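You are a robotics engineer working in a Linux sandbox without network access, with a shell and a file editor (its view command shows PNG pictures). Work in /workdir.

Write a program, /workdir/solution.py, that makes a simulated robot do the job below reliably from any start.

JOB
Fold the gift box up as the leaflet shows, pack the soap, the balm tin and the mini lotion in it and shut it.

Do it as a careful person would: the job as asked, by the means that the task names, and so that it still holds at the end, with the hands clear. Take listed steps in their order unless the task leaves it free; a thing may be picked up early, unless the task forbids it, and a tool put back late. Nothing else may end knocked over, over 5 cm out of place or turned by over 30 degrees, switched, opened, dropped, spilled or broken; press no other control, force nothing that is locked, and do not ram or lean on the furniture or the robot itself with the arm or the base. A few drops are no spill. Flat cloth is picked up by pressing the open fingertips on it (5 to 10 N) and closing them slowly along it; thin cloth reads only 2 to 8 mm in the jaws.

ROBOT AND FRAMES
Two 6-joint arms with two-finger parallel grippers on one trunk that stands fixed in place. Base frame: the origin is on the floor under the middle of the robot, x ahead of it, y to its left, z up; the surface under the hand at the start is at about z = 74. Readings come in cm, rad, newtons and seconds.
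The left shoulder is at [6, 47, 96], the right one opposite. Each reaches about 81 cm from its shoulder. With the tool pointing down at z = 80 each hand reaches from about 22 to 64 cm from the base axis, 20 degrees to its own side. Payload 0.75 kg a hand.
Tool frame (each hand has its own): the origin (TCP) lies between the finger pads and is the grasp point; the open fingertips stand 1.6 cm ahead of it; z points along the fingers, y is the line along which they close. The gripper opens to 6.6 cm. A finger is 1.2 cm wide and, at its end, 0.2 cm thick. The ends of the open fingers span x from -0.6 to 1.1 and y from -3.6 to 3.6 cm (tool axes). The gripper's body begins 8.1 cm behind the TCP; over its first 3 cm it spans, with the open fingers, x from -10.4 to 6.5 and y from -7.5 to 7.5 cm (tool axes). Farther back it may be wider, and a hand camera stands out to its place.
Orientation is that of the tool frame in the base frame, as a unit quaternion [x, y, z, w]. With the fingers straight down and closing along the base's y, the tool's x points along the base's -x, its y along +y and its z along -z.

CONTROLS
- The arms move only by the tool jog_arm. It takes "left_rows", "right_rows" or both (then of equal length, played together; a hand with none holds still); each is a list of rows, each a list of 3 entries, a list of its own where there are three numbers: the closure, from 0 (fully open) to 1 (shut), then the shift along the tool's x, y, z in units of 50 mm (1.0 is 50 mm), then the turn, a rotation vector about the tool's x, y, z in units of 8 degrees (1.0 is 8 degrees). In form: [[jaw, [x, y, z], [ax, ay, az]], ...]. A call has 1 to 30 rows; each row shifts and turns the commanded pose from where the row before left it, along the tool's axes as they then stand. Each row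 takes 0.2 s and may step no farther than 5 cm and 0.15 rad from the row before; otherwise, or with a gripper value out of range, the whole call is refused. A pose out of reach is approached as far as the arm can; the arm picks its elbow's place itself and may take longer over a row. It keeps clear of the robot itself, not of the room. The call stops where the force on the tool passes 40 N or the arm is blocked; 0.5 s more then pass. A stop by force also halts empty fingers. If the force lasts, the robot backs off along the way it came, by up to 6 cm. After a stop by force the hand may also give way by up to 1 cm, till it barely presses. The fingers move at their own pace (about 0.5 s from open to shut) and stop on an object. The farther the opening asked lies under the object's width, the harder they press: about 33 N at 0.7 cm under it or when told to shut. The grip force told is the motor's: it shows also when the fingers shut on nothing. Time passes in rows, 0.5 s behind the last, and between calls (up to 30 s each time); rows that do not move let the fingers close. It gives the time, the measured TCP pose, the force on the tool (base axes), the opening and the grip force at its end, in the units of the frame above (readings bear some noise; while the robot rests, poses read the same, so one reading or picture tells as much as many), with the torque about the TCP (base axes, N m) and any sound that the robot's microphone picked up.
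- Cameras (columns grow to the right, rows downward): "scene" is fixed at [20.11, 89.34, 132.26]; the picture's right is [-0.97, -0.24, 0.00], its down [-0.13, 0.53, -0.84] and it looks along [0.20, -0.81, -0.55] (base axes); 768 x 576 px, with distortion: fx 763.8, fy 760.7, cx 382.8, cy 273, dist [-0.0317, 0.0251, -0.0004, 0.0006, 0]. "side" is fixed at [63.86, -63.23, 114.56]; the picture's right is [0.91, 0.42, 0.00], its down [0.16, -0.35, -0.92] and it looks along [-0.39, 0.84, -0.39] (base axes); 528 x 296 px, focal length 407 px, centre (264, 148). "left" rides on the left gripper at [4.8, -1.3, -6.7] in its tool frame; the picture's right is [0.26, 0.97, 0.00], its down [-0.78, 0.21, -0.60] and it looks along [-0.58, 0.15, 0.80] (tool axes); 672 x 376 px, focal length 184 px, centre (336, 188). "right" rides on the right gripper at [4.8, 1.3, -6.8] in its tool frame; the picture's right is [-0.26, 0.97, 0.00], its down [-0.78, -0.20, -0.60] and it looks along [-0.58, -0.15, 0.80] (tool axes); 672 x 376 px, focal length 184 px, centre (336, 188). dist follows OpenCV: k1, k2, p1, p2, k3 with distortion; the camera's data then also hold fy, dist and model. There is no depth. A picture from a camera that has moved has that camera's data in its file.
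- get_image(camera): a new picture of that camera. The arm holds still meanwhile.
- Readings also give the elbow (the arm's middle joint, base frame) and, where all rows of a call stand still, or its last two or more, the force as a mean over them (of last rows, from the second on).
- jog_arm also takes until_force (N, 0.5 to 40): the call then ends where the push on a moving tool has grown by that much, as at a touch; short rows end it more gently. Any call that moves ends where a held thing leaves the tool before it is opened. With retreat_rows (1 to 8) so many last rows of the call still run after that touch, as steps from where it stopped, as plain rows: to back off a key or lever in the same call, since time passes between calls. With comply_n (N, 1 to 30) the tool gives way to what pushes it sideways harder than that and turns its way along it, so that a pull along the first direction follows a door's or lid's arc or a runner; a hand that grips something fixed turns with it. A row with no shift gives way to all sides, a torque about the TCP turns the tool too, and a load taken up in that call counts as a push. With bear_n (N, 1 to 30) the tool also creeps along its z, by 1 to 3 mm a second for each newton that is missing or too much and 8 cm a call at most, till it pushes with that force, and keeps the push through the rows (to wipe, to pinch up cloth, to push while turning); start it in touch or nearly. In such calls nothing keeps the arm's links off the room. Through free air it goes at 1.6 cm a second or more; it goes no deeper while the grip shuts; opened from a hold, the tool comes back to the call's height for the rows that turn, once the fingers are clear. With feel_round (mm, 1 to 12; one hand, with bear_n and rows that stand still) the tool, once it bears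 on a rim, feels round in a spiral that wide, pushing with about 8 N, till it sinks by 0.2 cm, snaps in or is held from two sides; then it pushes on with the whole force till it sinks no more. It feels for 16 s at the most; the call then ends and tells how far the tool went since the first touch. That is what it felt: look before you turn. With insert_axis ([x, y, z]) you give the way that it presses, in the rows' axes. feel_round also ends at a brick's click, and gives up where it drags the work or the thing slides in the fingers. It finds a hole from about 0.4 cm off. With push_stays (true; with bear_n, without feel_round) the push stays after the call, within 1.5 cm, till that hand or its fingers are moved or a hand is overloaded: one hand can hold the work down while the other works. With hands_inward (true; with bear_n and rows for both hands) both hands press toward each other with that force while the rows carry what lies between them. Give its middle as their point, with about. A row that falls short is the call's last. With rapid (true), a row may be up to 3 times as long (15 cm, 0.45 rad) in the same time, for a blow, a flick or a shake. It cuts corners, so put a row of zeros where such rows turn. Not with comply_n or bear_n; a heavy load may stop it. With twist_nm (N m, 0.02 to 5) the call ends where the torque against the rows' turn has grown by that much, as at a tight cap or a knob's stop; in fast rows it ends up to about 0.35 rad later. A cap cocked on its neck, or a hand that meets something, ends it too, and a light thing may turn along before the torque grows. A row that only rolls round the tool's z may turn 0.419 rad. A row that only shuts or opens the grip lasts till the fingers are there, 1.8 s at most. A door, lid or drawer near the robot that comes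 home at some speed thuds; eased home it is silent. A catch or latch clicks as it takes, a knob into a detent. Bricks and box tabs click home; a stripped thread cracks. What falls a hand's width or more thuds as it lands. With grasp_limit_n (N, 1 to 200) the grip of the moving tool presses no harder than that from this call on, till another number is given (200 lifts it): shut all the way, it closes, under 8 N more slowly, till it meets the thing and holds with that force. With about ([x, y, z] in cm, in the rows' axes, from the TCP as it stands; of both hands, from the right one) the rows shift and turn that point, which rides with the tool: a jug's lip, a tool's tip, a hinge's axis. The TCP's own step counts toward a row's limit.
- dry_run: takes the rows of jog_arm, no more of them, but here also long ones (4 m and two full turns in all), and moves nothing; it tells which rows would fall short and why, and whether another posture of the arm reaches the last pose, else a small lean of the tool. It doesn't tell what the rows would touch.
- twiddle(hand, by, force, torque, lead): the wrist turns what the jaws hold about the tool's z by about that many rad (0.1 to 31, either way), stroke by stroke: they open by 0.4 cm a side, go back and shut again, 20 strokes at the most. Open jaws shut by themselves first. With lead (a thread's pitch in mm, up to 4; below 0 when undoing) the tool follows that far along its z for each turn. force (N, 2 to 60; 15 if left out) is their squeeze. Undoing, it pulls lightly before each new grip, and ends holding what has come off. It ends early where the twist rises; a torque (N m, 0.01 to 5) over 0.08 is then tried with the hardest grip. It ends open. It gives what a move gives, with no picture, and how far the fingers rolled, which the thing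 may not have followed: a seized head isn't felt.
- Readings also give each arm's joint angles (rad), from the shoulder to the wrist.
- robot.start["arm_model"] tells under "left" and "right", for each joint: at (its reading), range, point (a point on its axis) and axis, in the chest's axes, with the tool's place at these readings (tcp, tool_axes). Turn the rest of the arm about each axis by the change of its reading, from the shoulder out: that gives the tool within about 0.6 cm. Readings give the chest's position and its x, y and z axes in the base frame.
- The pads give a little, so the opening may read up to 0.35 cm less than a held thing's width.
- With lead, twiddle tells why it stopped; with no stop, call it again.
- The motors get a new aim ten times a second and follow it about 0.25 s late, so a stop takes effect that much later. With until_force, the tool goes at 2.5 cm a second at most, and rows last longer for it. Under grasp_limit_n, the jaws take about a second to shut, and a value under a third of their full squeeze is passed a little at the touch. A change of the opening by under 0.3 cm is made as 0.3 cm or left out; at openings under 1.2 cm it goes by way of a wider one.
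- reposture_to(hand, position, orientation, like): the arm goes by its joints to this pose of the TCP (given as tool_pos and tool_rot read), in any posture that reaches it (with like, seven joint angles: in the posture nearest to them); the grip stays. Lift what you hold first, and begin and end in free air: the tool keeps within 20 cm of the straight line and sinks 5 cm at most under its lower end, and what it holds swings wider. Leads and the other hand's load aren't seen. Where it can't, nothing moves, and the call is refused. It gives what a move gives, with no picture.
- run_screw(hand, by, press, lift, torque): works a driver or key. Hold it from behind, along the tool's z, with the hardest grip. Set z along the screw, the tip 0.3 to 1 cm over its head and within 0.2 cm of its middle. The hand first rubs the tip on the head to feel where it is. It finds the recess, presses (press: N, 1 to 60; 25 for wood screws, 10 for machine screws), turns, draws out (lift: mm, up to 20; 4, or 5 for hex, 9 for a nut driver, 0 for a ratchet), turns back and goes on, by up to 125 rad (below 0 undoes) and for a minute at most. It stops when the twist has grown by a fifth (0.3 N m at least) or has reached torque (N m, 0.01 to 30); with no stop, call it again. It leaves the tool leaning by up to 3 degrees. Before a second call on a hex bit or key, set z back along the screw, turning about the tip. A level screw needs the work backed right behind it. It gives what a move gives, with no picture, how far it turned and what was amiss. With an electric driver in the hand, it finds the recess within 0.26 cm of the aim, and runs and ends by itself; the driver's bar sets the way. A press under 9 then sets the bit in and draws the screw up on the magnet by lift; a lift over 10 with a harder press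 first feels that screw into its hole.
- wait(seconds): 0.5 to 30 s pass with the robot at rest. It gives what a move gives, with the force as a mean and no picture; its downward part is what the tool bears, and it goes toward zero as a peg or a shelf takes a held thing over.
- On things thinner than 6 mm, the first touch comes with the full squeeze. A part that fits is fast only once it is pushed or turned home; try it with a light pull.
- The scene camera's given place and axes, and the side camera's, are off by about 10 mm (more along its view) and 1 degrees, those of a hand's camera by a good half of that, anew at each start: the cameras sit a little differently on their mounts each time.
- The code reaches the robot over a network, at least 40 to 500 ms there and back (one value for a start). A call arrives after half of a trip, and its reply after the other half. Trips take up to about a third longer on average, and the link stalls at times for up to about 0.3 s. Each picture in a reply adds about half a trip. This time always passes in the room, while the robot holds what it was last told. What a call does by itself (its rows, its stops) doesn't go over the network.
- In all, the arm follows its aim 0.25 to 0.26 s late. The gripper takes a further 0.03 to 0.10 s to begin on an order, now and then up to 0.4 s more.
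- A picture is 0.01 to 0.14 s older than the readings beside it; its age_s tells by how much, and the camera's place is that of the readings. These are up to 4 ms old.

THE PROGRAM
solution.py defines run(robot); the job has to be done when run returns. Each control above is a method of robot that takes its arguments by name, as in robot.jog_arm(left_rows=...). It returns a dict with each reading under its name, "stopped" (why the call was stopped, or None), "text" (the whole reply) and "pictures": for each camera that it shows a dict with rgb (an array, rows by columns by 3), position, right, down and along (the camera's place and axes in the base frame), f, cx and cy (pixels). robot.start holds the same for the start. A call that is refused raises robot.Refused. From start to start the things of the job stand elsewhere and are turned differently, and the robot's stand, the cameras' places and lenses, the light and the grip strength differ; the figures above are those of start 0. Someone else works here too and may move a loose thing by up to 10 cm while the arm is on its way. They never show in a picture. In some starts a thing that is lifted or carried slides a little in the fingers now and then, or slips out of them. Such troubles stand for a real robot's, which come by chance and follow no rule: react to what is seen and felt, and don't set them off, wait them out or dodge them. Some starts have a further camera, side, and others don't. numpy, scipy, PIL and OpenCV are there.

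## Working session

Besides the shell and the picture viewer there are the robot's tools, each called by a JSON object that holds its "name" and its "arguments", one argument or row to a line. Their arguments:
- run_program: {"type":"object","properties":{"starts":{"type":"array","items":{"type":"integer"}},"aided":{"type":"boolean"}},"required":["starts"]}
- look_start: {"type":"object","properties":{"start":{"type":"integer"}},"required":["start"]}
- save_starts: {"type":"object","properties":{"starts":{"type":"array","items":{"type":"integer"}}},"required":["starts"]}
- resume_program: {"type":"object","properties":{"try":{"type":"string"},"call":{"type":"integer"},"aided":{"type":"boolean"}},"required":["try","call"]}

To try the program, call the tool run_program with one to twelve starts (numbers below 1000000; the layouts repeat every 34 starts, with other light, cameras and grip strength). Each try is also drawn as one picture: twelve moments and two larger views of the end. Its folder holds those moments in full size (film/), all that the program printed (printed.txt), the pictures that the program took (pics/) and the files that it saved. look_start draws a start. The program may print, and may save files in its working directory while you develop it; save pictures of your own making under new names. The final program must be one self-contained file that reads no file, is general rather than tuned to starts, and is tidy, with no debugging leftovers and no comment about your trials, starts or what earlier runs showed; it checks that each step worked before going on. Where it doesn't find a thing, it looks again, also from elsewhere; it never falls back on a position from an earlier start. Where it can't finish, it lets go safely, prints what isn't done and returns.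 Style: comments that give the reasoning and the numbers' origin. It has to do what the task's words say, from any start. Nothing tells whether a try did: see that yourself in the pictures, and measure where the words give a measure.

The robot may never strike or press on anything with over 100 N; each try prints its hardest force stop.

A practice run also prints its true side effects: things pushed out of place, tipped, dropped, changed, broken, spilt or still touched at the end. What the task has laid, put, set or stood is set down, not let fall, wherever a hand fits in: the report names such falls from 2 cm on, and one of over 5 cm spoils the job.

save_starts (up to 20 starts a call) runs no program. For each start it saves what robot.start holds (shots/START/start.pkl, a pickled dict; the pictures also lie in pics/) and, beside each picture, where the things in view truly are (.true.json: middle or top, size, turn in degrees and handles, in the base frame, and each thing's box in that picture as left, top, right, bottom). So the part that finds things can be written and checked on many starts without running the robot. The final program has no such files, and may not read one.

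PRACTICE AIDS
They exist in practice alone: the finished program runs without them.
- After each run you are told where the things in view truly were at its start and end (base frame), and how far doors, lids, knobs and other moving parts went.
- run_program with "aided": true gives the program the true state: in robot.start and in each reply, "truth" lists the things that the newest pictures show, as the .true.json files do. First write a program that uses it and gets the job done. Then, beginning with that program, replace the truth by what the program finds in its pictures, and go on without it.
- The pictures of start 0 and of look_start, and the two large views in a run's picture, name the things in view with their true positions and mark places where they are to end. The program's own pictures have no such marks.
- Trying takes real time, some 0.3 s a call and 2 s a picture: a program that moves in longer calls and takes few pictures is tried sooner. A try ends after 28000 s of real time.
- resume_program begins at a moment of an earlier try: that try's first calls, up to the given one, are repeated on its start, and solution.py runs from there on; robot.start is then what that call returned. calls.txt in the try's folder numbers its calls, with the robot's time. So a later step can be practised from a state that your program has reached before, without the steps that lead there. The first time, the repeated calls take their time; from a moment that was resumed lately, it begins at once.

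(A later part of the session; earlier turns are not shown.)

{"name": "run_program", "arguments": {
  "starts": [1035,1036,1037,1038,1040,1041,1042,1043,1044,1045,1046,1047]
}}

```text
start 1035: the program ran to its end; ended at 828 s after 385 calls; force stops 0; side effects: none; picture: runs/130_start1035/film.png
truly, at the start (base frame, cm): gift box middle [36.4, 10.1, 74.1], turned -20.0 degrees; soap middle [33.8, -16.1, 75.9], turned 14.0 degrees; gift box inside top [36.5, 10.3, 74.3], turned -20.0 degrees; balm tin middle [35.9, -24.7, 75.8], turned -2.0 degrees; mini lotion middle [36.1, -33.5, 75.9], turned 93.0 degrees; parts board middle [34.9, -24.8, 74.4], turned 8.0 degrees; gift box front wall middle [33.2, 1.4, 74.1], turned to -0.0 degrees (shut 90.0, open 0.0); gift box left side middle [26.1, 14.0, 74.1], turned to 0.0 degrees (shut 90.0, open 0.0); gift box back wall middle [39.7, 18.8, 74.1], turned to -0.0 degrees (shut 90.0, open 0.0); gift box wall top middle [32.2, -1.2, 74.1], turned to -0.0 degrees (shut 90.0, open 0.0); gift box left front ear middle [22.8, 5.1, 74.1], turned to -0.0 degrees (shut 90.0, open 0.0); gift box inner wall middle [31.3, -3.7, 74.1], turned to 0.0 degrees (shut 90.0, open 0.0); gift box left back ear middle [29.3, 22.6, 74.1], turned to 0.0 degrees (shut 90.0, open 0.0); gift box right side middle [46.8, 6.2, 74.1], turned to 0.0 degrees (shut 90.0, open 0.0); gift box right front ear middle [43.5, -2.7, 74.1], turned to -0.0 degrees (shut 90.0, open 0.0); gift box right back ear middle [50.0, 14.9, 74.1], turned to 0.0 degrees (shut 90.0, open 0.0)
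truly, at the end (base frame, cm): gift box middle [39.6, 16.7, 74.1], turned 14.0 degrees; soap middle [36.8, 14.5, 75.4], turned 13.0 degrees; gift box inside top [39.6, 16.9, 74.3], turned 14.0 degrees; balm tin middle [44.3, 16.7, 75.3], turned 94.0 degrees; mini lotion middle [39.3, 20.7, 75.4], turned -75.0 degrees; parts board middle [34.9, -24.8, 74.4], turned 8.0 degrees; gift box back wall middle [37.9, 23.5, 76.6], turned to 87.3 degrees (shut 90.0, open 0.0); gift box left back ear middle [32.2, 21.7, 76.6], turned to 89.4 degrees (shut 90.0, open 0.0); gift box right back ear middle [43.8, 24.6, 76.6], turned to 89.4 degrees (shut 90.0, open 0.0); gift box lid middle [39.4, 17.4, 78.9], turned to 92.7 degrees (shut 90.0, open 0.0); gift box left lid wing middle [31.5, 15.1, 77.1], turned to 87.7 degrees (shut 90.0, open 0.0); gift box right lid wing middle [47.5, 19.1, 77.1], turned to 87.7 degrees (shut 90.0, open 0.0); gift box left side middle [31.2, 14.6, 76.6], turned to 89.3 degrees (shut 90.0, open 0.0); gift box right side middle [48.0, 18.8, 76.6], turned to 89.3 degrees (shut 90.0, open 0.0); gift box wall top middle [41.2, 10.3, 79.0], turned to 87.6 degrees (shut 90.0, open 0.0); gift box lid flap middle [41.0, 11.1, 77.0], turned to 86.9 degrees (shut 90.0, open 0.0)
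truly, parts that move: gift box front wall turns from 90 (shut) to 0 (open) degrees: -0 at the start, -2.2 to 90.5 on the way, 89.4 at the end; gift box left side turns from 90 (shut) to 0 (open) degrees: 0 at the start, 0 to 141.2 on the way, 89.3 at the end; gift box back wall turns from 90 (shut) to 0 (open) degrees: -0 at the start, -1.3 to 90.5 on the way, 87.3 at the end; gift box wall top turns from 90 (shut) to 0 (open) degrees: -0 at the start, -0.2 to 97.1 on the way, 87.6 at the end; gift box left front ear turns from 90 (shut) to 0 (open) degrees: -0 at the start, -13.9 to 150.6 on the way, 89.6 at the end; gift box inner wall turns from 90 (shut) to 0 (open) degrees: 0 at the start, 0 to 110.7 on the way, 91.5 at the end; gift box left back ear turns from 90 (shut) to 0 (open) degrees: 0 at the start, -13.9 to 149 on the way, 89.4 at the end; gift box right side turns from 90 (shut) to 0 (open) degrees: 0 at the start, 0 to 142.7 on the way, 89.3 at the end
The box is folded, packed and shut.

start 1036: the program ran to its end; ended at 805 s after 391 calls; force stops 0; side effects: none; picture: runs/130_start1036/film.png
truly, at the start (base frame, cm): gift box middle [46.4, 6.4, 74.1], turned 0.0 degrees; soap middle [46.7, -19.5, 75.9], turned -89.0 degrees; gift box inside top [46.4, 6.6, 74.3], turned 0.0 degrees; balm tin middle [37.8, -19.7, 75.8], turned -105.0 degrees; mini lotion middle [29.2, -17.9, 75.9], turned -10.0 degrees; parts board middle [37.9, -18.7, 74.4], turned -95.0 degrees; gift box left side middle [35.3, 6.3, 74.1], turned to 0.0 degrees (shut 90.0, open 0.0); gift box left back ear middle [35.3, 15.6, 74.1], turned to 0.0 degrees (shut 90.0, open 0.0); gift box left front ear middle [35.4, -3.2, 74.1], turned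 to -0.0 degrees (shut 90.0, open 0.0); gift box inner wall middle [46.5, -8.4, 74.1], turned to 0.0 degrees (shut 90.0, open 0.0); gift box left lid wing middle [36.3, 24.7, 74.1], turned to 0.0 degrees (shut 90.0, open 0.0); gift box back wall middle [46.3, 15.7, 74.1], turned to -0.0 degrees (shut 90.0, open 0.0); gift box wall top middle [46.5, -5.7, 74.1], turned to -0.0 degrees (shut 90.0, open 0.0); gift box front wall middle [46.5, -2.9, 74.1], turned to -0.0 degrees (shut 90.0, open 0.0); gift box lid middle [46.3, 24.5, 74.1], turned to 0.0 degrees (shut 90.0, open 0.0); gift box right side middle [57.5, 6.5, 74.1], turned to 0.0 degrees (shut 90.0, open 0.0)
truly, at the end (base frame, cm): gift box middle [38.6, 17.5, 74.1], turned 14.0 degrees; soap middle [35.6, 15.3, 75.4], turned 13.0 degrees; gift box inside top [38.5, 17.6, 74.3], turned 14.0 degrees; balm tin middle [43.0, 17.2, 75.3], turned -12.0 degrees; mini lotion middle [38.2, 21.5, 75.4], turned 103.0 degrees; parts board middle [37.9, -18.7, 74.4], turned -95.0 degrees; gift box back wall middle [36.8, 24.3, 76.6], turned to 87.4 degrees (shut 90.0, open 0.0); gift box left back ear middle [31.1, 22.4, 76.6], turned to 89.5 degrees (shut 90.0, open 0.0); gift box right back ear middle [42.8, 25.3, 76.6], turned to 89.5 degrees (shut 90.0, open 0.0); gift box lid middle [38.4, 18.1, 78.9], turned to 92.7 degrees (shut 90.0, open 0.0); gift box left lid wing middle [30.4, 15.8, 77.1], turned to 87.7 degrees (shut 90.0, open 0.0); gift box right lid wing middle [46.5, 19.9, 77.1], turned to 87.7 degrees (shut 90.0, open 0.0); gift box left side middle [30.1, 15.3, 76.6], turned to 89.2 degrees (shut 90.0, open 0.0); gift box right side middle [47.0, 19.6, 76.6], turned to 89.2 degrees (shut 90.0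, open 0.0); gift box wall top middle [40.2, 11.1, 79.0], turned to 87.9 degrees (shut 90.0, open 0.0); gift box lid flap middle [40.0, 11.9, 77.0], turned to 86.9 degrees (shut 90.0, open 0.0)
truly, parts that move: gift box left side turns from 90 (shut) to 0 (open) degrees: 0 at the start, 0 to 140.1 on the way, 89.2 at the end; gift box left back ear turns from 90 (shut) to 0 (open) degrees: 0 at the start, -11.6 to 149.8 on the way, 89.5 at the end; gift box left front ear turns from 90 (shut) to 0 (open) degrees: -0 at the start, -11.6 to 150.3 on the way, 89.6 at the end; gift box inner wall turns from 90 (shut) to 0 (open) degrees: 0 at the start, 0 to 107.9 on the way, 91.2 at the end; gift box left lid wing turns from 90 (shut) to 0 (open) degrees: 0 at the start, -0.2 to 145.9 on the way, 87.7 at the end; gift box back wall turns from 90 (shut) to 0 (open) degrees: -0 at the start, -1.4 to 90.5 on the way, 87.4 at the end; gift box wall top turns from 90 (shut) to 0 (open) degrees: -0 at the start, -0.3 to 97.5 on the way, 87.9 at the end; gift box front wall turns from 90 (shut) to 0 (open) degrees: -0 at the start, -3.2 to 90.6 on the way, 89.4 at the end
The box is folded, packed and shut.

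start 1037: the program ran to its end; ended at 1011 s after 478 calls; force stops 0; side effects: none; picture: runs/130_start1037/film.png
truly, at the start (base frame, cm): gift box middle [50.4, 20.1, 74.1], turned -1.0 degrees; soap middle [41.8, -24.6, 75.9], turned 165.0 degrees; gift box inside top [50.4, 20.3, 74.3], turned -1.0 degrees; balm tin middle [44.1, -16.0, 75.8], turned 149.0 degrees; mini lotion middle [48.2, -8.2, 75.9], turned -116.0 degrees; gift box left front ear middle [39.1, 10.9, 74.1], turned to -0.0 degrees (shut 90.0, open 0.0); gift box left side middle [39.3, 20.4, 74.1], turned to 0.0 degrees (shut 90.0, open 0.0); gift box front wall middle [50.1, 10.8, 74.1], turned to -0.0 degrees (shut 90.0, open 0.0); gift box wall top middle [50.1, 8.0, 74.1], turned to -0.0 degrees (shut 90.0, open 0.0); gift box inner wall middle [50.0, 5.3, 74.1], turned to 0.0 degrees (shut 90.0, open 0.0); gift box left back ear middle [39.6, 29.6, 74.1], turned to 0.0 degrees (shut 90.0, open 0.0); gift box back wall middle [50.6, 29.4, 74.1], turned to -0.0 degrees (shut 90.0, open 0.0); parts board middle [45.0, -16.4, 74.4], turned 159.0 degrees; gift box right front ear middle [61.2, 10.3, 74.1], turned to -0.0 degrees (shut 90.0, open 0.0); gift box right side middle [61.4, 19.8, 74.1], turned to 0.0 degrees (shut 90.0, open 0.0); gift box left lid wing middle [40.8, 38.8, 74.1], turned to 0.0 degrees (shut 90.0, open 0.0)
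truly, at the end (base frame, cm): gift box middle [39.5, 17.3, 74.1], turned 13.0 degrees; soap middle [36.3, 15.0, 75.4], turned -168.0 degrees; gift box inside top [39.5, 17.4, 74.3], turned 13.0 degrees; balm tin middle [44.0, 16.9, 75.3], turned -116.0 degrees; mini lotion middle [39.1, 21.3, 75.4], turned -76.0 degrees; parts board middle [45.0, -16.4, 74.4], turned 159.0 degrees; gift box back wall middle [37.9, 24.1, 76.6], turned to 87.5 degrees (shut 90.0, open 0.0); gift box left back ear middle [32.2, 22.3, 76.6], turned to 89.5 degrees (shut 90.0, open 0.0); gift box right back ear middle [43.8, 25.1, 76.6], turned to 89.5 degrees (shut 90.0, open 0.0); gift box lid middle [39.4, 17.9, 78.7], turned to 94.7 degrees (shut 90.0, open 0.0); gift box left lid wing middle [31.4, 15.8, 76.9], turned to 87.8 degrees (shut 90.0, open 0.0); gift box right lid wing middle [47.5, 19.7, 76.9], turned to 87.8 degrees (shut 90.0, open 0.0); gift box left side middle [31.1, 15.2, 76.6], turned to 89.6 degrees (shut 90.0, open 0.0); gift box right side middle [48.0, 19.3, 76.6], turned to 89.6 degrees (shut 90.0, open 0.0); gift box wall top middle [41.1, 10.8, 79.0], turned to 88.1 degrees (shut 90.0, open 0.0); gift box lid flap middle [40.9, 11.6, 76.5], turned to 84.9 degrees (shut 90.0, open 0.0)
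truly, parts that move: gift box left front ear turns from 90 (shut) to 0 (open) degrees: -0 at the start, -22.4 to 149.8 on the way, 89.6 at the end; gift box left side turns from 90 (shut) to 0 (open) degrees: 0 at the start, -0.1 to 144.1 on the way, 89.6 at the end; gift box front wall turns from 90 (shut) to 0 (open) degrees: -0 at the start, -1.3 to 90.6 on the way, 89.4 at the end; gift box wall top turns from 90 (shut) to 0 (open) degrees: -0 at the start, -1.5 to 97.8 on the way, 88.1 at the end; gift box inner wall turns from 90 (shut) to 0 (open) degrees: 0 at the start, -1.1 to 111 on the way, 91.1 at the end; gift box left back ear turns from 90 (shut) to 0 (open) degrees: 0 at the start, -22.4 to 148.9 on the way, 89.5 at the end; gift box back wall turns from 90 (shut) to 0 (open) degrees: -0 at the start, -1.3 to 90.5 on the way, 87.5 at the end; gift box right front ear turns from 90 (shut) to 0 (open) degrees: -0 at the start, -19.2 to 148.9 on the way, 89.6 at the end
The box is folded, packed and shut.

start 1038: the program ran to its end; ended at 822 s after 390 calls; force stops 0; side effects: none; picture: runs/130_start1038/film.png
truly, at the start (base frame, cm): gift box middle [42.4, 11.9, 74.1], turned -19.0 degrees; soap middle [46.7, -13.9, 75.9], turned -5.0 degrees; gift box inside top [42.4, 12.1, 74.3], turned -19.0 degrees; balm tin middle [46.0, -22.8, 75.8], turned -21.0 degrees; mini lotion middle [43.3, -31.2, 75.9], turned 74.0 degrees; gift box left front ear middle [28.8, 6.7, 74.1], turned to -0.0 degrees (shut 90.0, open 0.0); gift box front wall middle [39.3, 3.1, 74.1], turned to -0.0 degrees (shut 90.0, open 0.0); gift box left side middle [31.9, 15.6, 74.1], turned to 0.0 degrees (shut 90.0, open 0.0); gift box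 wall top middle [38.3, 0.6, 74.1], turned to -0.0 degrees (shut 90.0, open 0.0); gift box inner wall middle [37.4, -2.0, 74.1], turned to 0.0 degrees (shut 90.0, open 0.0); gift box left back ear middle [35.0, 24.4, 74.1], turned to 0.0 degrees (shut 90.0, open 0.0); gift box back wall middle [45.5, 20.7, 74.1], turned to -0.0 degrees (shut 90.0, open 0.0); gift box right front ear middle [49.6, -0.7, 74.1], turned to -0.0 degrees (shut 90.0, open 0.0); gift box right side middle [52.8, 8.2, 74.1], turned to 0.0 degrees (shut 90.0, open 0.0); parts board middle [45.0, -22.6, 74.4], turned -11.0 degrees; gift box right back ear middle [55.9, 17.0, 74.1], turned to 0.0 degrees (shut 90.0, open 0.0)
truly, at the end (base frame, cm): gift box middle [39.3, 17.0, 74.1], turned 14.0 degrees; soap middle [36.3, 14.5, 75.4], turned 12.0 degrees; gift box inside top [39.2, 17.1, 74.3], turned 14.0 degrees; balm tin middle [44.1, 16.5, 75.3], turned 80.0 degrees; mini lotion middle [38.6, 20.8, 75.4], turned 104.0 degrees; parts board middle [45.0, -22.6, 74.4], turned -11.0 degrees; gift box back wall middle [37.6, 23.8, 76.6], turned to 87.6 degrees (shut 90.0, open 0.0); gift box left back ear middle [31.9, 21.9, 76.6], turned to 89.4 degrees (shut 90.0, open 0.0); gift box right back ear middle [43.4, 24.8, 76.6], turned to 89.4 degrees (shut 90.0, open 0.0); gift box lid middle [39.1, 17.7, 78.8], turned to 93.5 degrees (shut 90.0, open 0.0); gift box left lid wing middle [31.1, 15.4, 77.0], turned to 87.8 degrees (shut 90.0, open 0.0); gift box right lid wing middle [47.2, 19.4, 77.0], turned to 87.8 degrees (shut 90.0, open 0.0); gift box left side middle [30.8, 14.9, 76.6], turned to 89.4 degrees (shut 90.0, open 0.0); gift box right side middle [47.7, 19.1, 76.6], turned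 to 89.4 degrees (shut 90.0, open 0.0); gift box wall top middle [40.9, 10.6, 78.9], turned to 92.0 degrees (shut 90.0, open 0.0); gift box lid flap middle [40.7, 11.4, 76.7], turned to 86.2 degrees (shut 90.0, open 0.0)
truly, parts that move: gift box left front ear turns from 90 (shut) to 0 (open) degrees: -0 at the start, -16.6 to 149.8 on the way, 89.6 at the end; gift box front wall turns from 90 (shut) to 0 (open) degrees: -0 at the start, -2.1 to 90.2 on the way, 89.4 at the end; gift box left side turns from 90 (shut) to 0 (open) degrees: 0 at the start, 0 to 142 on the way, 89.4 at the end; gift box wall top turns from 90 (shut) to 0 (open) degrees: -0 at the start, -0.3 to 97.2 on the way, 92 at the end; gift box inner wall turns from 90 (shut) to 0 (open) degrees: 0 at the start, 0 to 109.9 on the way, 87.1 at the end; gift box left back ear turns from 90 (shut) to 0 (open) degrees: 0 at the start, -16.6 to 149.9 on the way, 89.4 at the end; gift box back wall turns from 90 (shut) to 0 (open) degrees: -0 at the start, -1.4 to 90.5 on the way, 87.6 at the end; gift box right front ear turns from 90 (shut) to 0 (open) degrees: -0 at the start, -17.8 to 150 on the way, 89.6 at the end
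The box is folded, packed and shut.

start 1040: the program ran to its end; ended at 934 s after 417 calls; force stops 0; side effects: none; picture: runs/130_start1040/film.png
truly, at the start (base frame, cm): gift box middle [32.6, 5.7, 74.1], turned -36.0 degrees; soap middle [32.6, -22.8, 75.9], turned 123.0 degrees; gift box inside top [32.7, 5.8, 74.3], turned -36.0 degrees; balm tin middle [40.0, -18.0, 75.8], turned 107.0 degrees; mini lotion middle [48.3, -14.9, 75.9], turned -158.0 degrees; parts board middle [40.5, -18.8, 74.4], turned 117.0 degrees; gift box right front ear middle [35.9, -8.5, 74.1], turned to -0.0 degrees (shut 90.0, open 0.0); gift box front wall middle [27.1, -1.8, 74.1], turned to -0.0 degrees (shut 90.0, open 0.0); gift box wall top middle [25.4, -4.0, 74.1], turned to -0.0 degrees (shut 90.0, open 0.0); gift box left side middle [23.7, 12.3, 74.1], turned to 0.0 degrees (shut 90.0, open 0.0); gift box left front ear middle [18.1, 4.6, 74.1], turned to -0.0 degrees (shut 90.0, open 0.0); gift box inner wall middle [23.8, -6.2, 74.1], turned to 0.0 degrees (shut 90.0, open 0.0); gift box back wall middle [38.1, 13.2, 74.1], turned to -0.0 degrees (shut 90.0, open 0.0); gift box right side middle [41.5, -0.9, 74.1], turned to 0.0 degrees (shut 90.0, open 0.0); gift box left back ear middle [29.2, 19.7, 74.1], turned to 0.0 degrees (shut 90.0, open 0.0); gift box right back ear middle [47.0, 6.6, 74.1], turned to 0.0 degrees (shut 90.0, open 0.0)
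truly, at the end (base frame, cm): gift box middle [39.4, 17.7, 74.1], turned 16.0 degrees; soap middle [36.9, 15.3, 75.4], turned -166.0 degrees; gift box inside top [39.3, 17.9, 74.3], turned 16.0 degrees; balm tin middle [43.7, 17.4, 75.3], turned -158.0 degrees; mini lotion middle [39.0, 21.6, 75.4], turned -75.0 degrees; parts board middle [40.5, -18.9, 74.4], turned 117.0 degrees; gift box back wall middle [37.5, 24.5, 76.6], turned to 87.3 degrees (shut 90.0, open 0.0); gift box left back ear middle [31.9, 22.5, 76.6], turned to 89.4 degrees (shut 90.0, open 0.0); gift box right back ear middle [43.4, 25.7, 76.6], turned to 89.4 degrees (shut 90.0, open 0.0); gift box lid middle [39.2, 18.4, 79.0], turned to 92.6 degrees (shut 90.0, open 0.0); gift box left lid wing middle [31.3, 15.9, 77.2], turned to 87.7 degrees (shut 90.0, open 0.0); gift box right lid wing middle [47.2, 20.4, 77.2], turned to 87.7 degrees (shut 90.0, open 0.0); gift box left side middle [31.0, 15.4, 76.6], turned to 89.4 degrees (shut 90.0, open 0.0); gift box right side middle [47.7, 20.1, 76.6], turned to 89.4 degrees (shut 90.0, open 0.0); gift box wall top middle [41.1, 11.4, 79.0], turned to 87.6 degrees (shut 90.0, open 0.0); gift box lid flap middle [40.9, 12.2, 77.0], turned to 87.0 degrees (shut 90.0, open 0.0)
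truly, parts that move: gift box right front ear turns from 90 (shut) to 0 (open) degrees: -0 at the start, -14.8 to 145.7 on the way, 89.6 at the end; gift box front wall turns from 90 (shut) to 0 (open) degrees: -0 at the start, -4.4 to 90.6 on the way, 89.4 at the end; gift box wall top turns from 90 (shut) to 0 (open) degrees: -0 at the start, -0.3 to 97.3 on the way, 87.6 at the end; gift box left side turns from 90 (shut) to 0 (open) degrees: 0 at the start, 0 to 142.2 on the way, 89.4 at the end; gift box left front ear turns from 90 (shut) to 0 (open) degrees: -0 at the start, -17.1 to 149.1 on the way, 89.6 at the end; gift box inner wall turns from 90 (shut) to 0 (open) degrees: 0 at the start, 0 to 110.6 on the way, 91.6 at the end; gift box back wall turns from 90 (shut) to 0 (open) degrees: -0 at the start, -1.3 to 90.5 on the way, 87.3 at the end; gift box right side turns from 90 (shut) to 0 (open) degrees: 0 at the start, 0 to 141.6 on the way, 89.4 at the end
The box is folded, packed and shut.

start 1041: the program ran to its end; ended at 1026 s after 460 calls; force stops 0; side effects: none; picture: runs/130_start1041/film.png
truly, at the start (base frame, cm): gift box middle [43.9, 22.5, 74.1], turned 27.0 degrees; soap middle [33.0, -17.7, 75.9], turned 137.0 degrees; gift box inside top [43.9, 22.6, 74.3], turned 27.0 degrees; balm tin middle [39.0, -11.1, 75.8], turned 121.0 degrees; mini lotion middle [46.3, -6.1, 75.9], turned -144.0 degrees; gift box left side middle [34.1, 17.4, 74.1], turned to 0.0 degrees (shut 90.0, open 0.0); gift box left front ear middle [38.5, 9.0, 74.1], turned to -0.0 degrees (shut 90.0, open 0.0); parts board middle [39.6, -11.9, 74.4], turned 131.0 degrees; gift box left back ear middle [29.9, 25.6, 74.1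], turned to 0.0 degrees (shut 90.0, open 0.0); gift box front wall middle [48.2, 14.2, 74.1], turned to -0.0 degrees (shut 90.0, open 0.0); gift box wall top middle [49.5, 11.8, 74.1], turned to -0.0 degrees (shut 90.0, open 0.0); gift box inner wall middle [50.7, 9.4, 74.1], turned to 0.0 degrees (shut 90.0, open 0.0); gift box back wall middle [39.7, 30.8, 74.1], turned to -0.0 degrees (shut 90.0, open 0.0); gift box left lid wing middle [26.6, 34.3, 74.1], turned to 0.0 degrees (shut 90.0, open 0.0); gift box right side middle [53.8, 27.6, 74.1], turned to 0.0 degrees (shut 90.0, open 0.0); gift box lid middle [35.6, 38.6, 74.1], turned to 0.0 degrees (shut 90.0, open 0.0)
truly, at the end (base frame, cm): gift box middle [39.0, 17.9, 74.1], turned 15.0 degrees; soap middle [36.5, 15.4, 75.4], turned -168.0 degrees; gift box inside top [39.0, 18.1, 74.3], turned 15.0 degrees; balm tin middle [43.7, 18.0, 75.3], turned -153.0 degrees; mini lotion middle [39.2, 22.0, 75.4], turned -74.0 degrees; parts board middle [39.6, -11.9, 74.4], turned 131.0 degrees; gift box back wall middle [37.3, 24.7, 76.6], turned to 87.4 degrees (shut 90.0, open 0.0); gift box left back ear middle [31.6, 22.8, 76.6], turned to 89.4 degrees (shut 90.0, open 0.0); gift box right back ear middle [43.2, 25.8, 76.6], turned to 89.4 degrees (shut 90.0, open 0.0); gift box lid middle [38.9, 18.6, 78.8], turned to 93.5 degrees (shut 90.0, open 0.0); gift box left lid wing middle [30.9, 16.3, 77.0], turned to 88.1 degrees (shut 90.0, open 0.0); gift box right lid wing middle [46.9, 20.5, 77.0], turned to 87.7 degrees (shut 90.0, open 0.0); gift box left side middle [30.7, 15.8, 76.6], turned to 89.4 degrees (shut 90.0, open 0.0); gift box right side middle [47.4, 20.1, 76.6], turned to 89.4 degrees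 (shut 90.0, open 0.0); gift box wall top middle [40.7, 11.6, 79.0], turned to 88.6 degrees (shut 90.0, open 0.0); gift box lid flap middle [40.5, 12.4, 76.8], turned to 86.2 degrees (shut 90.0, open 0.0)
truly, parts that move: gift box left side turns from 90 (shut) to 0 (open) degrees: 0 at the start, 0 to 142.9 on the way, 89.4 at the end; gift box left front ear turns from 90 (shut) to 0 (open) degrees: -0 at the start, -19.2 to 150 on the way, 89.6 at the end; gift box left back ear turns from 90 (shut) to 0 (open) degrees: 0 at the start, -19.2 to 149.6 on the way, 89.4 at the end; gift box front wall turns from 90 (shut) to 0 (open) degrees: -0 at the start, -1.3 to 90.6 on the way, 89.4 at the end; gift box wall top turns from 90 (shut) to 0 (open) degrees: -0 at the start, -0.3 to 97.4 on the way, 88.6 at the end; gift box inner wall turns from 90 (shut) to 0 (open) degrees: 0 at the start, 0 to 109 on the way, 90.5 at the end; gift box back wall turns from 90 (shut) to 0 (open) degrees: -0 at the start, -1.3 to 90.5 on the way, 87.4 at the end; gift box left lid wing turns from 90 (shut) to 0 (open) degrees: 0 at the start, 0 to 147.7 on the way, 88.1 at the end
The box is folded, packed and shut.

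start 1042: the program ran to its end; ended at 834 s after 384 calls; force stops 0; side effects: none; picture: runs/130_start1042/film.png
truly, at the start (base frame, cm): gift box middle [33.9, 11.4, 74.1], turned 14.0 degrees; soap middle [42.7, -24.2, 75.9], turned 116.0 degrees; gift box inside top [33.8, 11.6, 74.3], turned 14.0 degrees; balm tin middle [50.7, -20.2, 75.8], turned 100.0 degrees; mini lotion middle [59.3, -18.2, 75.9], turned -165.0 degrees; gift box back wall middle [31.7, 20.4, 74.1], turned to -0.0 degrees (shut 90.0, open 0.0); gift box left side middle [23.1, 8.8, 74.1], turned to 0.0 degrees (shut 90.0, open 0.0); gift box front wall middle [36.1, 2.3, 74.1], turned to -0.0 degrees (shut 90.0, open 0.0); gift box right side middle [44.6, 14.0, 74.1], turned to 0.0 degrees (shut 90.0, open 0.0); gift box left back ear middle [21.0, 17.8, 74.1], turned to 0.0 degrees (shut 90.0, open 0.0); gift box wall top middle [36.8, -0.3, 74.1], turned to -0.0 degrees (shut 90.0, open 0.0); gift box right back ear middle [42.4, 23.0, 74.1], turned to 0.0 degrees (shut 90.0, open 0.0); gift box left front ear middle [25.4, -0.5, 74.1], turned to -0.0 degrees (shut 90.0, open 0.0); gift box right front ear middle [46.9, 4.8, 74.1], turned to -0.0 degrees (shut 90.0, open 0.0); gift box inner wall middle [37.4, -3.0, 74.1], turned to 0.0 degrees (shut 90.0, open 0.0); gift box lid middle [29.6, 29.0, 74.1], turned to 0.0 degrees (shut 90.0, open 0.0)
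truly, at the end (base frame, cm): gift box middle [39.1, 17.7, 74.1], turned 15.0 degrees; soap middle [36.7, 15.2, 75.4], turned -168.0 degrees; gift box inside top [39.1, 17.9, 74.3], turned 15.0 degrees; balm tin middle [43.9, 17.5, 75.3], turned -157.0 degrees; mini lotion middle [38.7, 21.4, 75.4], turned -76.0 degrees; gift box back wall middle [37.4, 24.5, 76.6], turned to 87.4 degrees (shut 90.0, open 0.0); gift box left back ear middle [31.7, 22.6, 76.6], turned to 89.4 degrees (shut 90.0, open 0.0); gift box right back ear middle [43.3, 25.6, 76.6], turned to 89.4 degrees (shut 90.0, open 0.0); gift box lid middle [38.9, 18.4, 78.9], turned to 92.7 degrees (shut 90.0, open 0.0); parts board middle [51.0, -21.2, 74.4], turned 110.0 degrees; gift box left lid wing middle [31.0, 16.0, 77.1], turned to 87.7 degrees (shut 90.0, open 0.0); gift box right lid wing middle [47.0, 20.2, 77.1], turned to 87.7 degrees (shut 90.0, open 0.0); gift box left side middle [30.7, 15.5, 76.6], turned to 89.2 degrees (shut 90.0, open 0.0); gift box right side middle [47.5, 19.9, 76.6], turned to 89.2 degrees (shut 90.0, open 0.0); gift box wall top middle [40.8, 11.3, 79.0], turned to 86.7 degrees (shut 90.0, open 0.0); gift box lid flap middle [40.6, 12.1, 77.0], turned to 86.9 degrees (shut 90.0, open 0.0)
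truly, parts that move: gift box back wall turns from 90 (shut) to 0 (open) degrees: -0 at the start, -1.3 to 90.5 on the way, 87.4 at the end; gift box left side turns from 90 (shut) to 0 (open) degrees: 0 at the start, 0 to 143.6 on the way, 89.2 at the end; gift box front wall turns from 90 (shut) to 0 (open) degrees: -0 at the start, -1.8 to 90.5 on the way, 89.4 at the end; gift box right side turns from 90 (shut) to 0 (open) degrees: 0 at the start, 0 to 144.1 on the way, 89.2 at the end; gift box left back ear turns from 90 (shut) to 0 (open) degrees: 0 at the start, -21.1 to 149.6 on the way, 89.4 at the end; gift box wall top turns from 90 (shut) to 0 (open) degrees: -0 at the start, -0.3 to 97.5 on the way, 86.7 at the end; gift box right back ear turns from 90 (shut) to 0 (open) degrees: 0 at the start, -22.3 to 151 on the way, 89.4 at the end; gift box left front ear turns from 90 (shut) to 0 (open) degrees: -0 at the start, -21.1 to 150.8 on the way, 89.6 at the end
The box is folded, packed and shut.

start 1043: the program ran to its end; ended at 909 s after 462 calls; force stops 0; side effects: none; picture: runs/130_start1043/film.png
truly, at the start (base frame, cm): gift box middle [33.5, 26.5, 74.1], turned 2.0 degrees; soap middle [44.6, -3.6, 75.9], turned -41.0 degrees; gift box inside top [33.5, 26.7, 74.3], turned 2.0 degrees; balm tin middle [38.8, -10.3, 75.8], turned -57.0 degrees; mini lotion middle [31.7, -15.5, 75.9], turned 38.0 degrees; gift box right back ear middle [44.2, 36.2, 74.1], turned to 0.0 degrees (shut 90.0, open 0.0); gift box right side middle [44.5, 26.9, 74.1], turned to 0.0 degrees (shut 90.0, open 0.0); parts board middle [38.2, -9.5, 74.4], turned -47.0 degrees; gift box inner wall middle [34.0, 11.8, 74.1], turned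 to 0.0 degrees (shut 90.0, open 0.0); gift box back wall middle [33.1, 35.8, 74.1], turned to -0.0 degrees (shut 90.0, open 0.0); gift box right lid wing middle [42.8, 45.3, 74.1], turned to 0.0 degrees (shut 90.0, open 0.0); gift box right front ear middle [44.9, 17.4, 74.1], turned to -0.0 degrees (shut 90.0, open 0.0); gift box wall top middle [33.9, 14.5, 74.1], turned to -0.0 degrees (shut 90.0, open 0.0); gift box left front ear middle [22.8, 16.6, 74.1], turned to -0.0 degrees (shut 90.0, open 0.0); gift box lid middle [32.8, 44.6, 74.1], turned to 0.0 degrees (shut 90.0, open 0.0); gift box front wall middle [33.8, 17.2, 74.1], turned to -0.0 degrees (shut 90.0, open 0.0)
truly, at the end (base frame, cm): gift box middle [38.7, 17.2, 74.1], turned 14.0 degrees; soap middle [36.3, 15.0, 75.4], turned 13.0 degrees; gift box inside top [38.7, 17.3, 74.3], turned 14.0 degrees; balm tin middle [43.4, 17.1, 75.3], turned 31.0 degrees; mini lotion middle [38.7, 21.3, 75.4], turned 104.0 degrees; gift box back wall middle [37.0, 24.0, 76.6], turned to 87.6 degrees (shut 90.0, open 0.0); parts board middle [38.2, -9.6, 74.4], turned -48.0 degrees; gift box left back ear middle [31.3, 22.1, 76.6], turned to 89.5 degrees (shut 90.0, open 0.0); gift box right back ear middle [42.9, 25.0, 76.6], turned to 89.5 degrees (shut 90.0, open 0.0); gift box lid middle [38.6, 17.8, 78.8], turned to 93.6 degrees (shut 90.0, open 0.0); gift box left lid wing middle [30.6, 15.5, 77.0], turned to 87.7 degrees (shut 90.0, open 0.0); gift box right lid wing middle [46.6, 19.6, 77.0], turned to 87.9 degrees (shut 90.0, open 0.0); gift box left side middle [30.3, 15.0, 76.6], turned to 89.4 degrees (shut 90.0, open 0.0); gift box right side middle [47.1, 19.3, 76.6], turned to 89.4 degrees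 (shut 90.0, open 0.0); gift box wall top middle [40.4, 10.8, 79.0], turned to 89.4 degrees (shut 90.0, open 0.0); gift box lid flap middle [40.2, 11.6, 76.7], turned to 86.1 degrees (shut 90.0, open 0.0)
truly, parts that move: gift box right back ear turns from 90 (shut) to 0 (open) degrees: 0 at the start, -19.5 to 149.4 on the way, 89.5 at the end; gift box right side turns from 90 (shut) to 0 (open) degrees: 0 at the start, 0 to 143.1 on the way, 89.4 at the end; gift box inner wall turns from 90 (shut) to 0 (open) degrees: 0 at the start, 0 to 110.5 on the way, 89.8 at the end; gift box back wall turns from 90 (shut) to 0 (open) degrees: -0 at the start, -1.3 to 90.5 on the way, 87.6 at the end; gift box right lid wing turns from 90 (shut) to 0 (open) degrees: 0 at the start, 0 to 147.1 on the way, 87.9 at the end; gift box right front ear turns from 90 (shut) to 0 (open) degrees: -0 at the start, -19.5 to 150.8 on the way, 89.6 at the end; gift box wall top turns from 90 (shut) to 0 (open) degrees: -0 at the start, -0.3 to 97.5 on the way, 89.4 at the end; gift box left front ear turns from 90 (shut) to 0 (open) degrees: -0 at the start, -21.2 to 149.9 on the way, 89.6 at the end
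The box is folded, packed and shut.

start 1044: the program ran to its end; ended at 807 s after 379 calls; force stops 0; side effects: none; picture: runs/130_start1044/film.png
truly, at the start (base frame, cm): gift box middle [40.3, 19.8, 74.1], turned 27.0 degrees; soap middle [53.6, -19.0, 75.9], turned -112.0 degrees; gift box inside top [40.2, 20.0, 74.3], turned 27.0 degrees; balm tin middle [45.3, -15.7, 75.8], turned -128.0 degrees; mini lotion middle [38.0, -10.7, 75.9], turned -33.0 degrees; parts board middle [45.8, -14.9, 74.4], turned -118.0 degrees; gift box left side middle [30.4, 14.8, 74.1], turned to 0.0 degrees (shut 90.0, open 0.0); gift box left front ear middle [34.7, 6.4, 74.1], turned to -0.0 degrees (shut 90.0, open 0.0); gift box left back ear middle [26.2, 23.1, 74.1], turned to 0.0 degrees (shut 90.0, open 0.0); gift box front wall middle [44.5, 11.5, 74.1], turned to -0.0 degrees (shut 90.0, open 0.0); gift box back wall middle [36.1, 28.1, 74.1], turned to -0.0 degrees (shut 90.0, open 0.0); gift box wall top middle [45.7, 9.0, 74.1], turned to -0.0 degrees (shut 90.0, open 0.0); gift box inner wall middle [46.9, 6.6, 74.1], turned to 0.0 degrees (shut 90.0, open 0.0); gift box left lid wing middle [23.1, 31.8, 74.1], turned to 0.0 degrees (shut 90.0, open 0.0); gift box right side middle [50.2, 24.8, 74.1], turned to 0.0 degrees (shut 90.0, open 0.0); gift box lid middle [32.1, 36.0, 74.1], turned to -0.0 degrees (shut 90.0, open 0.0)
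truly, at the end (base frame, cm): gift box middle [39.6, 17.1, 74.1], turned 15.0 degrees; soap middle [37.1, 14.7, 75.4], turned 14.0 degrees; gift box inside top [39.5, 17.3, 74.3], turned 15.0 degrees; balm tin middle [44.2, 16.9, 75.3], turned -32.0 degrees; mini lotion middle [39.1, 20.9, 75.4], turned 104.0 degrees; gift box back wall middle [37.8, 23.9, 76.6], turned to 87.4 degrees (shut 90.0, open 0.0); parts board middle [45.8, -14.9, 74.4], turned -118.0 degrees; gift box left back ear middle [32.1, 22.0, 76.6], turned to 89.4 degrees (shut 90.0, open 0.0); gift box right back ear middle [43.7, 25.0, 76.6], turned to 89.4 degrees (shut 90.0, open 0.0); gift box lid middle [39.4, 17.8, 78.9], turned to 93.2 degrees (shut 90.0, open 0.0); gift box left lid wing middle [31.5, 15.5, 77.1], turned to 88.4 degrees (shut 90.0, open 0.0); gift box right lid wing middle [47.5, 19.6, 77.1], turned to 87.7 degrees (shut 90.0, open 0.0); gift box left side middle [31.2, 14.9, 76.6], turned to 89.3 degrees (shut 90.0, open 0.0); gift box right side middle [48.0, 19.3, 76.6], turned to 89.3 degrees (shut 90.0, open 0.0); gift box wall top middle [41.2, 10.7, 78.9], turned to 90.8 degrees (shut 90.0, open 0.0); gift box lid flap middle [41.0, 11.5, 76.9], turned to 86.5 degrees (shut 90.0, open 0.0)
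truly, parts that move: gift box left side turns from 90 (shut) to 0 (open) degrees: 0 at the start, 0 to 143.3 on the way, 89.3 at the end; gift box left front ear turns from 90 (shut) to 0 (open) degrees: -0 at the start, -20.2 to 150.4 on the way, 89.6 at the end; gift box left back ear turns from 90 (shut) to 0 (open) degrees: 0 at the start, -20.2 to 149.1 on the way, 89.4 at the end; gift box front wall turns from 90 (shut) to 0 (open) degrees: -0 at the start, -1.3 to 90.2 on the way, 89.4 at the end; gift box back wall turns from 90 (shut) to 0 (open) degrees: -0 at the start, -1.3 to 90.5 on the way, 87.4 at the end; gift box wall top turns from 90 (shut) to 0 (open) degrees: -0 at the start, -0.3 to 97.2 on the way, 90.8 at the end; gift box inner wall turns from 90 (shut) to 0 (open) degrees: 0 at the start, 0 to 108.2 on the way, 88.4 at the end; gift box left lid wing turns from 90 (shut) to 0 (open) degrees: 0 at the start, -0.1 to 148.7 on the way, 88.4 at the end
The box is folded, packed and shut.

start 1045: the program ran to its end; ended at 838 s after 396 calls; force stops 0; side effects: none; picture: runs/130_start1045/film.png
truly, at the start (base frame, cm): gift box middle [48.7, 18.5, 74.1], turned -21.0 degrees; soap middle [63.5, -19.7, 75.9], turned -121.0 degrees; gift box inside top [48.7, 18.7, 74.3], turned -21.0 degrees; balm tin middle [55.8, -15.2, 75.8], turned -137.0 degrees; mini lotion middle [49.4, -9.1, 75.9], turned -42.0 degrees; gift box left front ear middle [34.9, 13.7, 74.1], turned to -0.0 degrees (shut 90.0, open 0.0); gift box inner wall middle [43.3, 4.8, 74.1], turned to 0.0 degrees (shut 90.0, open 0.0); gift box left side middle [38.3, 22.5, 74.1], turned to 0.0 degrees (shut 90.0, open 0.0); gift box wall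 top middle [44.3, 7.3, 74.1], turned to -0.0 degrees (shut 90.0, open 0.0); parts board middle [56.4, -14.4, 74.4], turned -127.0 degrees; gift box front wall middle [45.3, 9.8, 74.1], turned to -0.0 degrees (shut 90.0, open 0.0); gift box left back ear middle [41.7, 31.2, 74.1], turned to 0.0 degrees (shut 90.0, open 0.0); gift box right front ear middle [55.5, 5.7, 74.1], turned to -0.0 degrees (shut 90.0, open 0.0); gift box back wall middle [52.0, 27.2, 74.1], turned to -0.0 degrees (shut 90.0, open 0.0); gift box left lid wing middle [46.0, 39.3, 74.1], turned to 0.0 degrees (shut 90.0, open 0.0); gift box right side middle [59.0, 14.5, 74.1], turned to 0.0 degrees (shut 90.0, open 0.0)
truly, at the end (base frame, cm): gift box middle [40.0, 17.2, 74.1], turned 15.0 degrees; soap middle [37.3, 14.9, 75.4], turned 12.0 degrees; gift box inside top [40.0, 17.4, 74.3], turned 15.0 degrees; balm tin middle [44.5, 17.0, 75.3], turned -37.0 degrees; mini lotion middle [39.8, 21.0, 75.4], turned 103.0 degrees; gift box back wall middle [38.3, 24.0, 76.6], turned to 87.4 degrees (shut 90.0, open 0.0); gift box left back ear middle [32.6, 22.1, 76.6], turned to 89.4 degrees (shut 90.0, open 0.0); gift box right back ear middle [44.1, 25.1, 76.6], turned to 89.4 degrees (shut 90.0, open 0.0); gift box lid middle [39.9, 17.9, 78.8], turned to 93.6 degrees (shut 90.0, open 0.0); gift box left lid wing middle [31.9, 15.5, 77.0], turned to 87.8 degrees (shut 90.0, open 0.0); gift box right lid wing middle [47.9, 19.8, 77.0], turned to 87.8 degrees (shut 90.0, open 0.0); gift box left side middle [31.7, 15.0, 76.6], turned to 89.6 degrees (shut 90.0, open 0.0); gift box right side middle [48.4, 19.4, 76.6], turned to 89.6 degrees (shut 90.0, open 0.0); parts board middle [56.4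, -14.4, 74.4], turned -127.0 degrees; gift box wall top middle [41.7, 10.8, 78.9], turned to 93.1 degrees (shut 90.0, open 0.0); gift box lid flap middle [41.5, 11.6, 76.8], turned to 86.1 degrees (shut 90.0, open 0.0)
truly, parts that move: gift box left front ear turns from 90 (shut) to 0 (open) degrees: -0 at the start, -19.6 to 150.8 on the way, 89.6 at the end; gift box inner wall turns from 90 (shut) to 0 (open) degrees: 0 at the start, 0 to 110.4 on the way, 86 at the end; gift box left side turns from 90 (shut) to 0 (open) degrees: 0 at the start, 0 to 143.1 on the way, 89.6 at the end; gift box wall top turns from 90 (shut) to 0 (open) degrees: -0 at the start, -0.4 to 97.5 on the way, 93.1 at the end; gift box front wall turns from 90 (shut) to 0 (open) degrees: -0 at the start, -2.5 to 90.2 on the way, 89.4 at the end; gift box left back ear turns from 90 (shut) to 0 (open) degrees: 0 at the start, -19.6 to 150.1 on the way, 89.4 at the end; gift box right front ear turns from 90 (shut) to 0 (open) degrees: -0 at the start, -18.5 to 149.8 on the way, 89.6 at the end; gift box back wall turns from 90 (shut) to 0 (open) degrees: -0 at the start, -1.3 to 90.5 on the way, 87.4 at the end
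The box is folded, packed and shut.

start 1046: the program ran to its end; ended at 1035 s after 443 calls; force stops 0; side effects: none; picture: runs/130_start1046/film.png
truly, at the start (base frame, cm): gift box middle [43.5, 12.9, 74.1], turned -2.0 degrees; soap middle [33.2, -16.7, 75.9], turned 102.0 degrees; gift box inside top [43.5, 13.0, 74.3], turned -2.0 degrees; balm tin middle [41.9, -14.7, 75.8], turned 86.0 degrees; mini lotion middle [50.7, -14.8, 75.9], turned -179.0 degrees; parts board middle [42.0, -15.7, 74.4], turned 96.0 degrees; gift box left side middle [32.4, 13.3, 74.1], turned to 0.0 degrees (shut 90.0, open 0.0); gift box left front ear middle [32.1, 3.8, 74.1], turned to -0.0 degrees (shut 90.0, open 0.0); gift box inner wall middle [42.9, -1.9, 74.1], turned to 0.0 degrees (shut 90.0, open 0.0); gift box left back ear middle [32.8, 22.6, 74.1], turned to 0.0 degrees (shut 90.0, open 0.0); gift box front wall middle [43.1, 3.5, 74.1], turned to -0.0 degrees (shut 90.0, open 0.0); gift box wall top middle [43.0, 0.8, 74.1], turned to -0.0 degrees (shut 90.0, open 0.0); gift box back wall middle [43.8, 22.2, 74.1], turned to -0.0 degrees (shut 90.0, open 0.0); gift box left lid wing middle [34.2, 31.7, 74.1], turned to 0.0 degrees (shut 90.0, open 0.0); gift box right side middle [54.5, 12.4, 74.1], turned to 0.0 degrees (shut 90.0, open 0.0); gift box lid middle [44.2, 31.0, 74.1], turned to 0.0 degrees (shut 90.0, open 0.0)
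truly, at the end (base frame, cm): gift box middle [39.5, 17.4, 74.1], turned 13.0 degrees; soap middle [37.1, 14.9, 75.4], turned -170.0 degrees; gift box inside top [39.4, 17.5, 74.3], turned 13.0 degrees; balm tin middle [44.5, 17.0, 75.3], turned 178.0 degrees; mini lotion middle [39.3, 21.3, 75.4], turned -76.0 degrees; parts board middle [42.0, -15.7, 74.4], turned 96.0 degrees; gift box back wall middle [37.8, 24.2, 76.6], turned to 87.4 degrees (shut 90.0, open 0.0); gift box left back ear middle [32.1, 22.4, 76.6], turned to 89.4 degrees (shut 90.0, open 0.0); gift box right back ear middle [43.7, 25.2, 76.6], turned to 89.4 degrees (shut 90.0, open 0.0); gift box lid middle [39.3, 18.1, 78.8], turned to 93.9 degrees (shut 90.0, open 0.0); gift box left lid wing middle [31.3, 15.9, 77.0], turned to 87.8 degrees (shut 90.0, open 0.0); gift box right lid wing middle [47.4, 19.7, 77.0], turned to 87.8 degrees (shut 90.0, open 0.0); gift box left side middle [31.0, 15.4, 76.6], turned to 89.5 degrees (shut 90.0, open 0.0); gift box right side middle [47.9, 19.4, 76.6], turned to 89.5 degrees (shut 90.0, open 0.0); gift box wall top middle [41.0, 10.9, 78.9], turned to 92.8 degrees (shut 90.0, open 0.0); gift box lid flap middle [40.8, 11.7, 76.7], turned to 85.8 degrees (shut 90.0, open 0.0)
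truly, parts that move: gift box left side turns from 90 (shut) to 0 (open) degrees: 0 at the start, 0 to 141.8 on the way, 89.5 at the end; gift box left front ear turns from 90 (shut) to 0 (open) degrees: -0 at the start, -15.8 to 150.5 on the way, 89.6 at the end; gift box inner wall turns from 90 (shut) to 0 (open) degrees: 0 at the start, 0 to 108.8 on the way, 86.3 at the end; gift box left back ear turns from 90 (shut) to 0 (open) degrees: 0 at the start, -15.7 to 149.4 on the way, 89.4 at the end; gift box front wall turns from 90 (shut) to 0 (open) degrees: -0 at the start, -1.3 to 90.5 on the way, 89.4 at the end; gift box wall top turns from 90 (shut) to 0 (open) degrees: -0 at the start, -0.2 to 97.6 on the way, 92.8 at the end; gift box back wall turns from 90 (shut) to 0 (open) degrees: -0 at the start, -1.2 to 90.5 on the way, 87.4 at the end; gift box left lid wing turns from 90 (shut) to 0 (open) degrees: 0 at the start, 0 to 147.3 on the way, 87.8 at the end
The box is folded, packed and shut.

start 1047: the program ran to its end; ended at 954 s after 460 calls; force stops 0; side effects: none; picture: runs/130_start1047/film.png
truly, at the start (base frame, cm): gift box middle [34.6, 11.4, 74.1], turned -19.0 degrees; soap middle [44.9, -34.1, 75.9], turned -177.0 degrees; gift box inside top [34.7, 11.5, 74.3], turned -19.0 degrees; balm tin middle [44.3, -25.2, 75.8], turned 167.0 degrees; mini lotion middle [45.8, -16.5, 75.9], turned -98.0 degrees; parts board middle [45.3, -25.3, 74.4], turned 177.0 degrees; gift box front wall middle [31.5, 2.5, 74.1], turned to -0.0 degrees (shut 90.0, open 0.0); gift box left front ear middle [21.1, 6.0, 74.1], turned to -0.0 degrees (shut 90.0, open 0.0); gift box wall top middle [30.6, 0.0, 74.1],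 turned to -0.0 degrees (shut 90.0, open 0.0); gift box left side middle [24.2, 15.0, 74.1], turned to 0.0 degrees (shut 90.0, open 0.0); gift box inner wall middle [29.8, -2.6, 74.1], turned to 0.0 degrees (shut 90.0, open 0.0); gift box back wall middle [37.7, 20.2, 74.1], turned to -0.0 degrees (shut 90.0, open 0.0); gift box left back ear middle [27.2, 23.7, 74.1], turned to 0.0 degrees (shut 90.0, open 0.0); gift box right front ear middle [41.9, -1.3, 74.1], turned to -0.0 degrees (shut 90.0, open 0.0); gift box right side middle [45.1, 7.7, 74.1], turned to 0.0 degrees (shut 90.0, open 0.0); gift box right back ear middle [48.1, 16.5, 74.1], turned to 0.0 degrees (shut 90.0, open 0.0)
truly, at the end (base frame, cm): gift box middle [39.9, 17.1, 74.1], turned 14.0 degrees; soap middle [37.0, 14.8, 75.4], turned 12.0 degrees; gift box inside top [39.9, 17.3, 74.3], turned 14.0 degrees; balm tin middle [44.7, 16.7, 75.3], turned -88.0 degrees; mini lotion middle [39.4, 21.1, 75.4], turned -75.0 degrees; parts board middle [45.3, -25.3, 74.4], turned 177.0 degrees; gift box back wall middle [38.2, 23.9, 76.6], turned to 87.4 degrees (shut 90.0, open 0.0); gift box left back ear middle [32.5, 22.0, 76.6], turned to 89.4 degrees (shut 90.0, open 0.0); gift box right back ear middle [44.1, 25.0, 76.6], turned to 89.4 degrees (shut 90.0, open 0.0); gift box lid middle [39.7, 17.8, 78.9], turned to 92.6 degrees (shut 90.0, open 0.0); gift box left lid wing middle [31.8, 15.5, 77.1], turned to 87.7 degrees (shut 90.0, open 0.0); gift box left side middle [31.5, 14.9, 76.6], turned to 89.2 degrees (shut 90.0, open 0.0); gift box right lid wing middle [47.8, 19.6, 77.1], turned to 87.7 degrees (shut 90.0, open 0.0); gift box right side middle [48.3, 19.2, 76.6], turned to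 89.2 degrees (shut 90.0, open 0.0); gift box wall top middle [41.5, 10.7, 79.0], turned to 88.7 degrees (shut 90.0, open 0.0); gift box lid flap middle [41.3, 11.5, 77.0], turned to 87.0 degrees (shut 90.0, open 0.0)
truly, parts that move: gift box front wall turns from 90 (shut) to 0 (open) degrees: -0 at the start, -1.3 to 90.6 on the way, 89.4 at the end; gift box left front ear turns from 90 (shut) to 0 (open) degrees: -0 at the start, -15 to 150.3 on the way, 89.6 at the end; gift box wall top turns from 90 (shut) to 0 (open) degrees: -0 at the start, -0.3 to 97.3 on the way, 88.7 at the end; gift box left side turns from 90 (shut) to 0 (open) degrees: 0 at the start, 0 to 141.7 on the way, 89.2 at the end; gift box inner wall turns from 90 (shut) to 0 (open) degrees: 0 at the start, 0 to 108.7 on the way, 90.4 at the end; gift box back wall turns from 90 (shut) to 0 (open) degrees: -0 at the start, -1.4 to 90.5 on the way, 87.4 at the end; gift box left back ear turns from 90 (shut) to 0 (open) degrees: 0 at the start, -15 to 149.9 on the way, 89.4 at the end; gift box right front ear turns from 90 (shut) to 0 (open) degrees: -0 at the start, -19.7 to 149.7 on the way, 89.6 at the end
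The box is folded, packed and shut.
```

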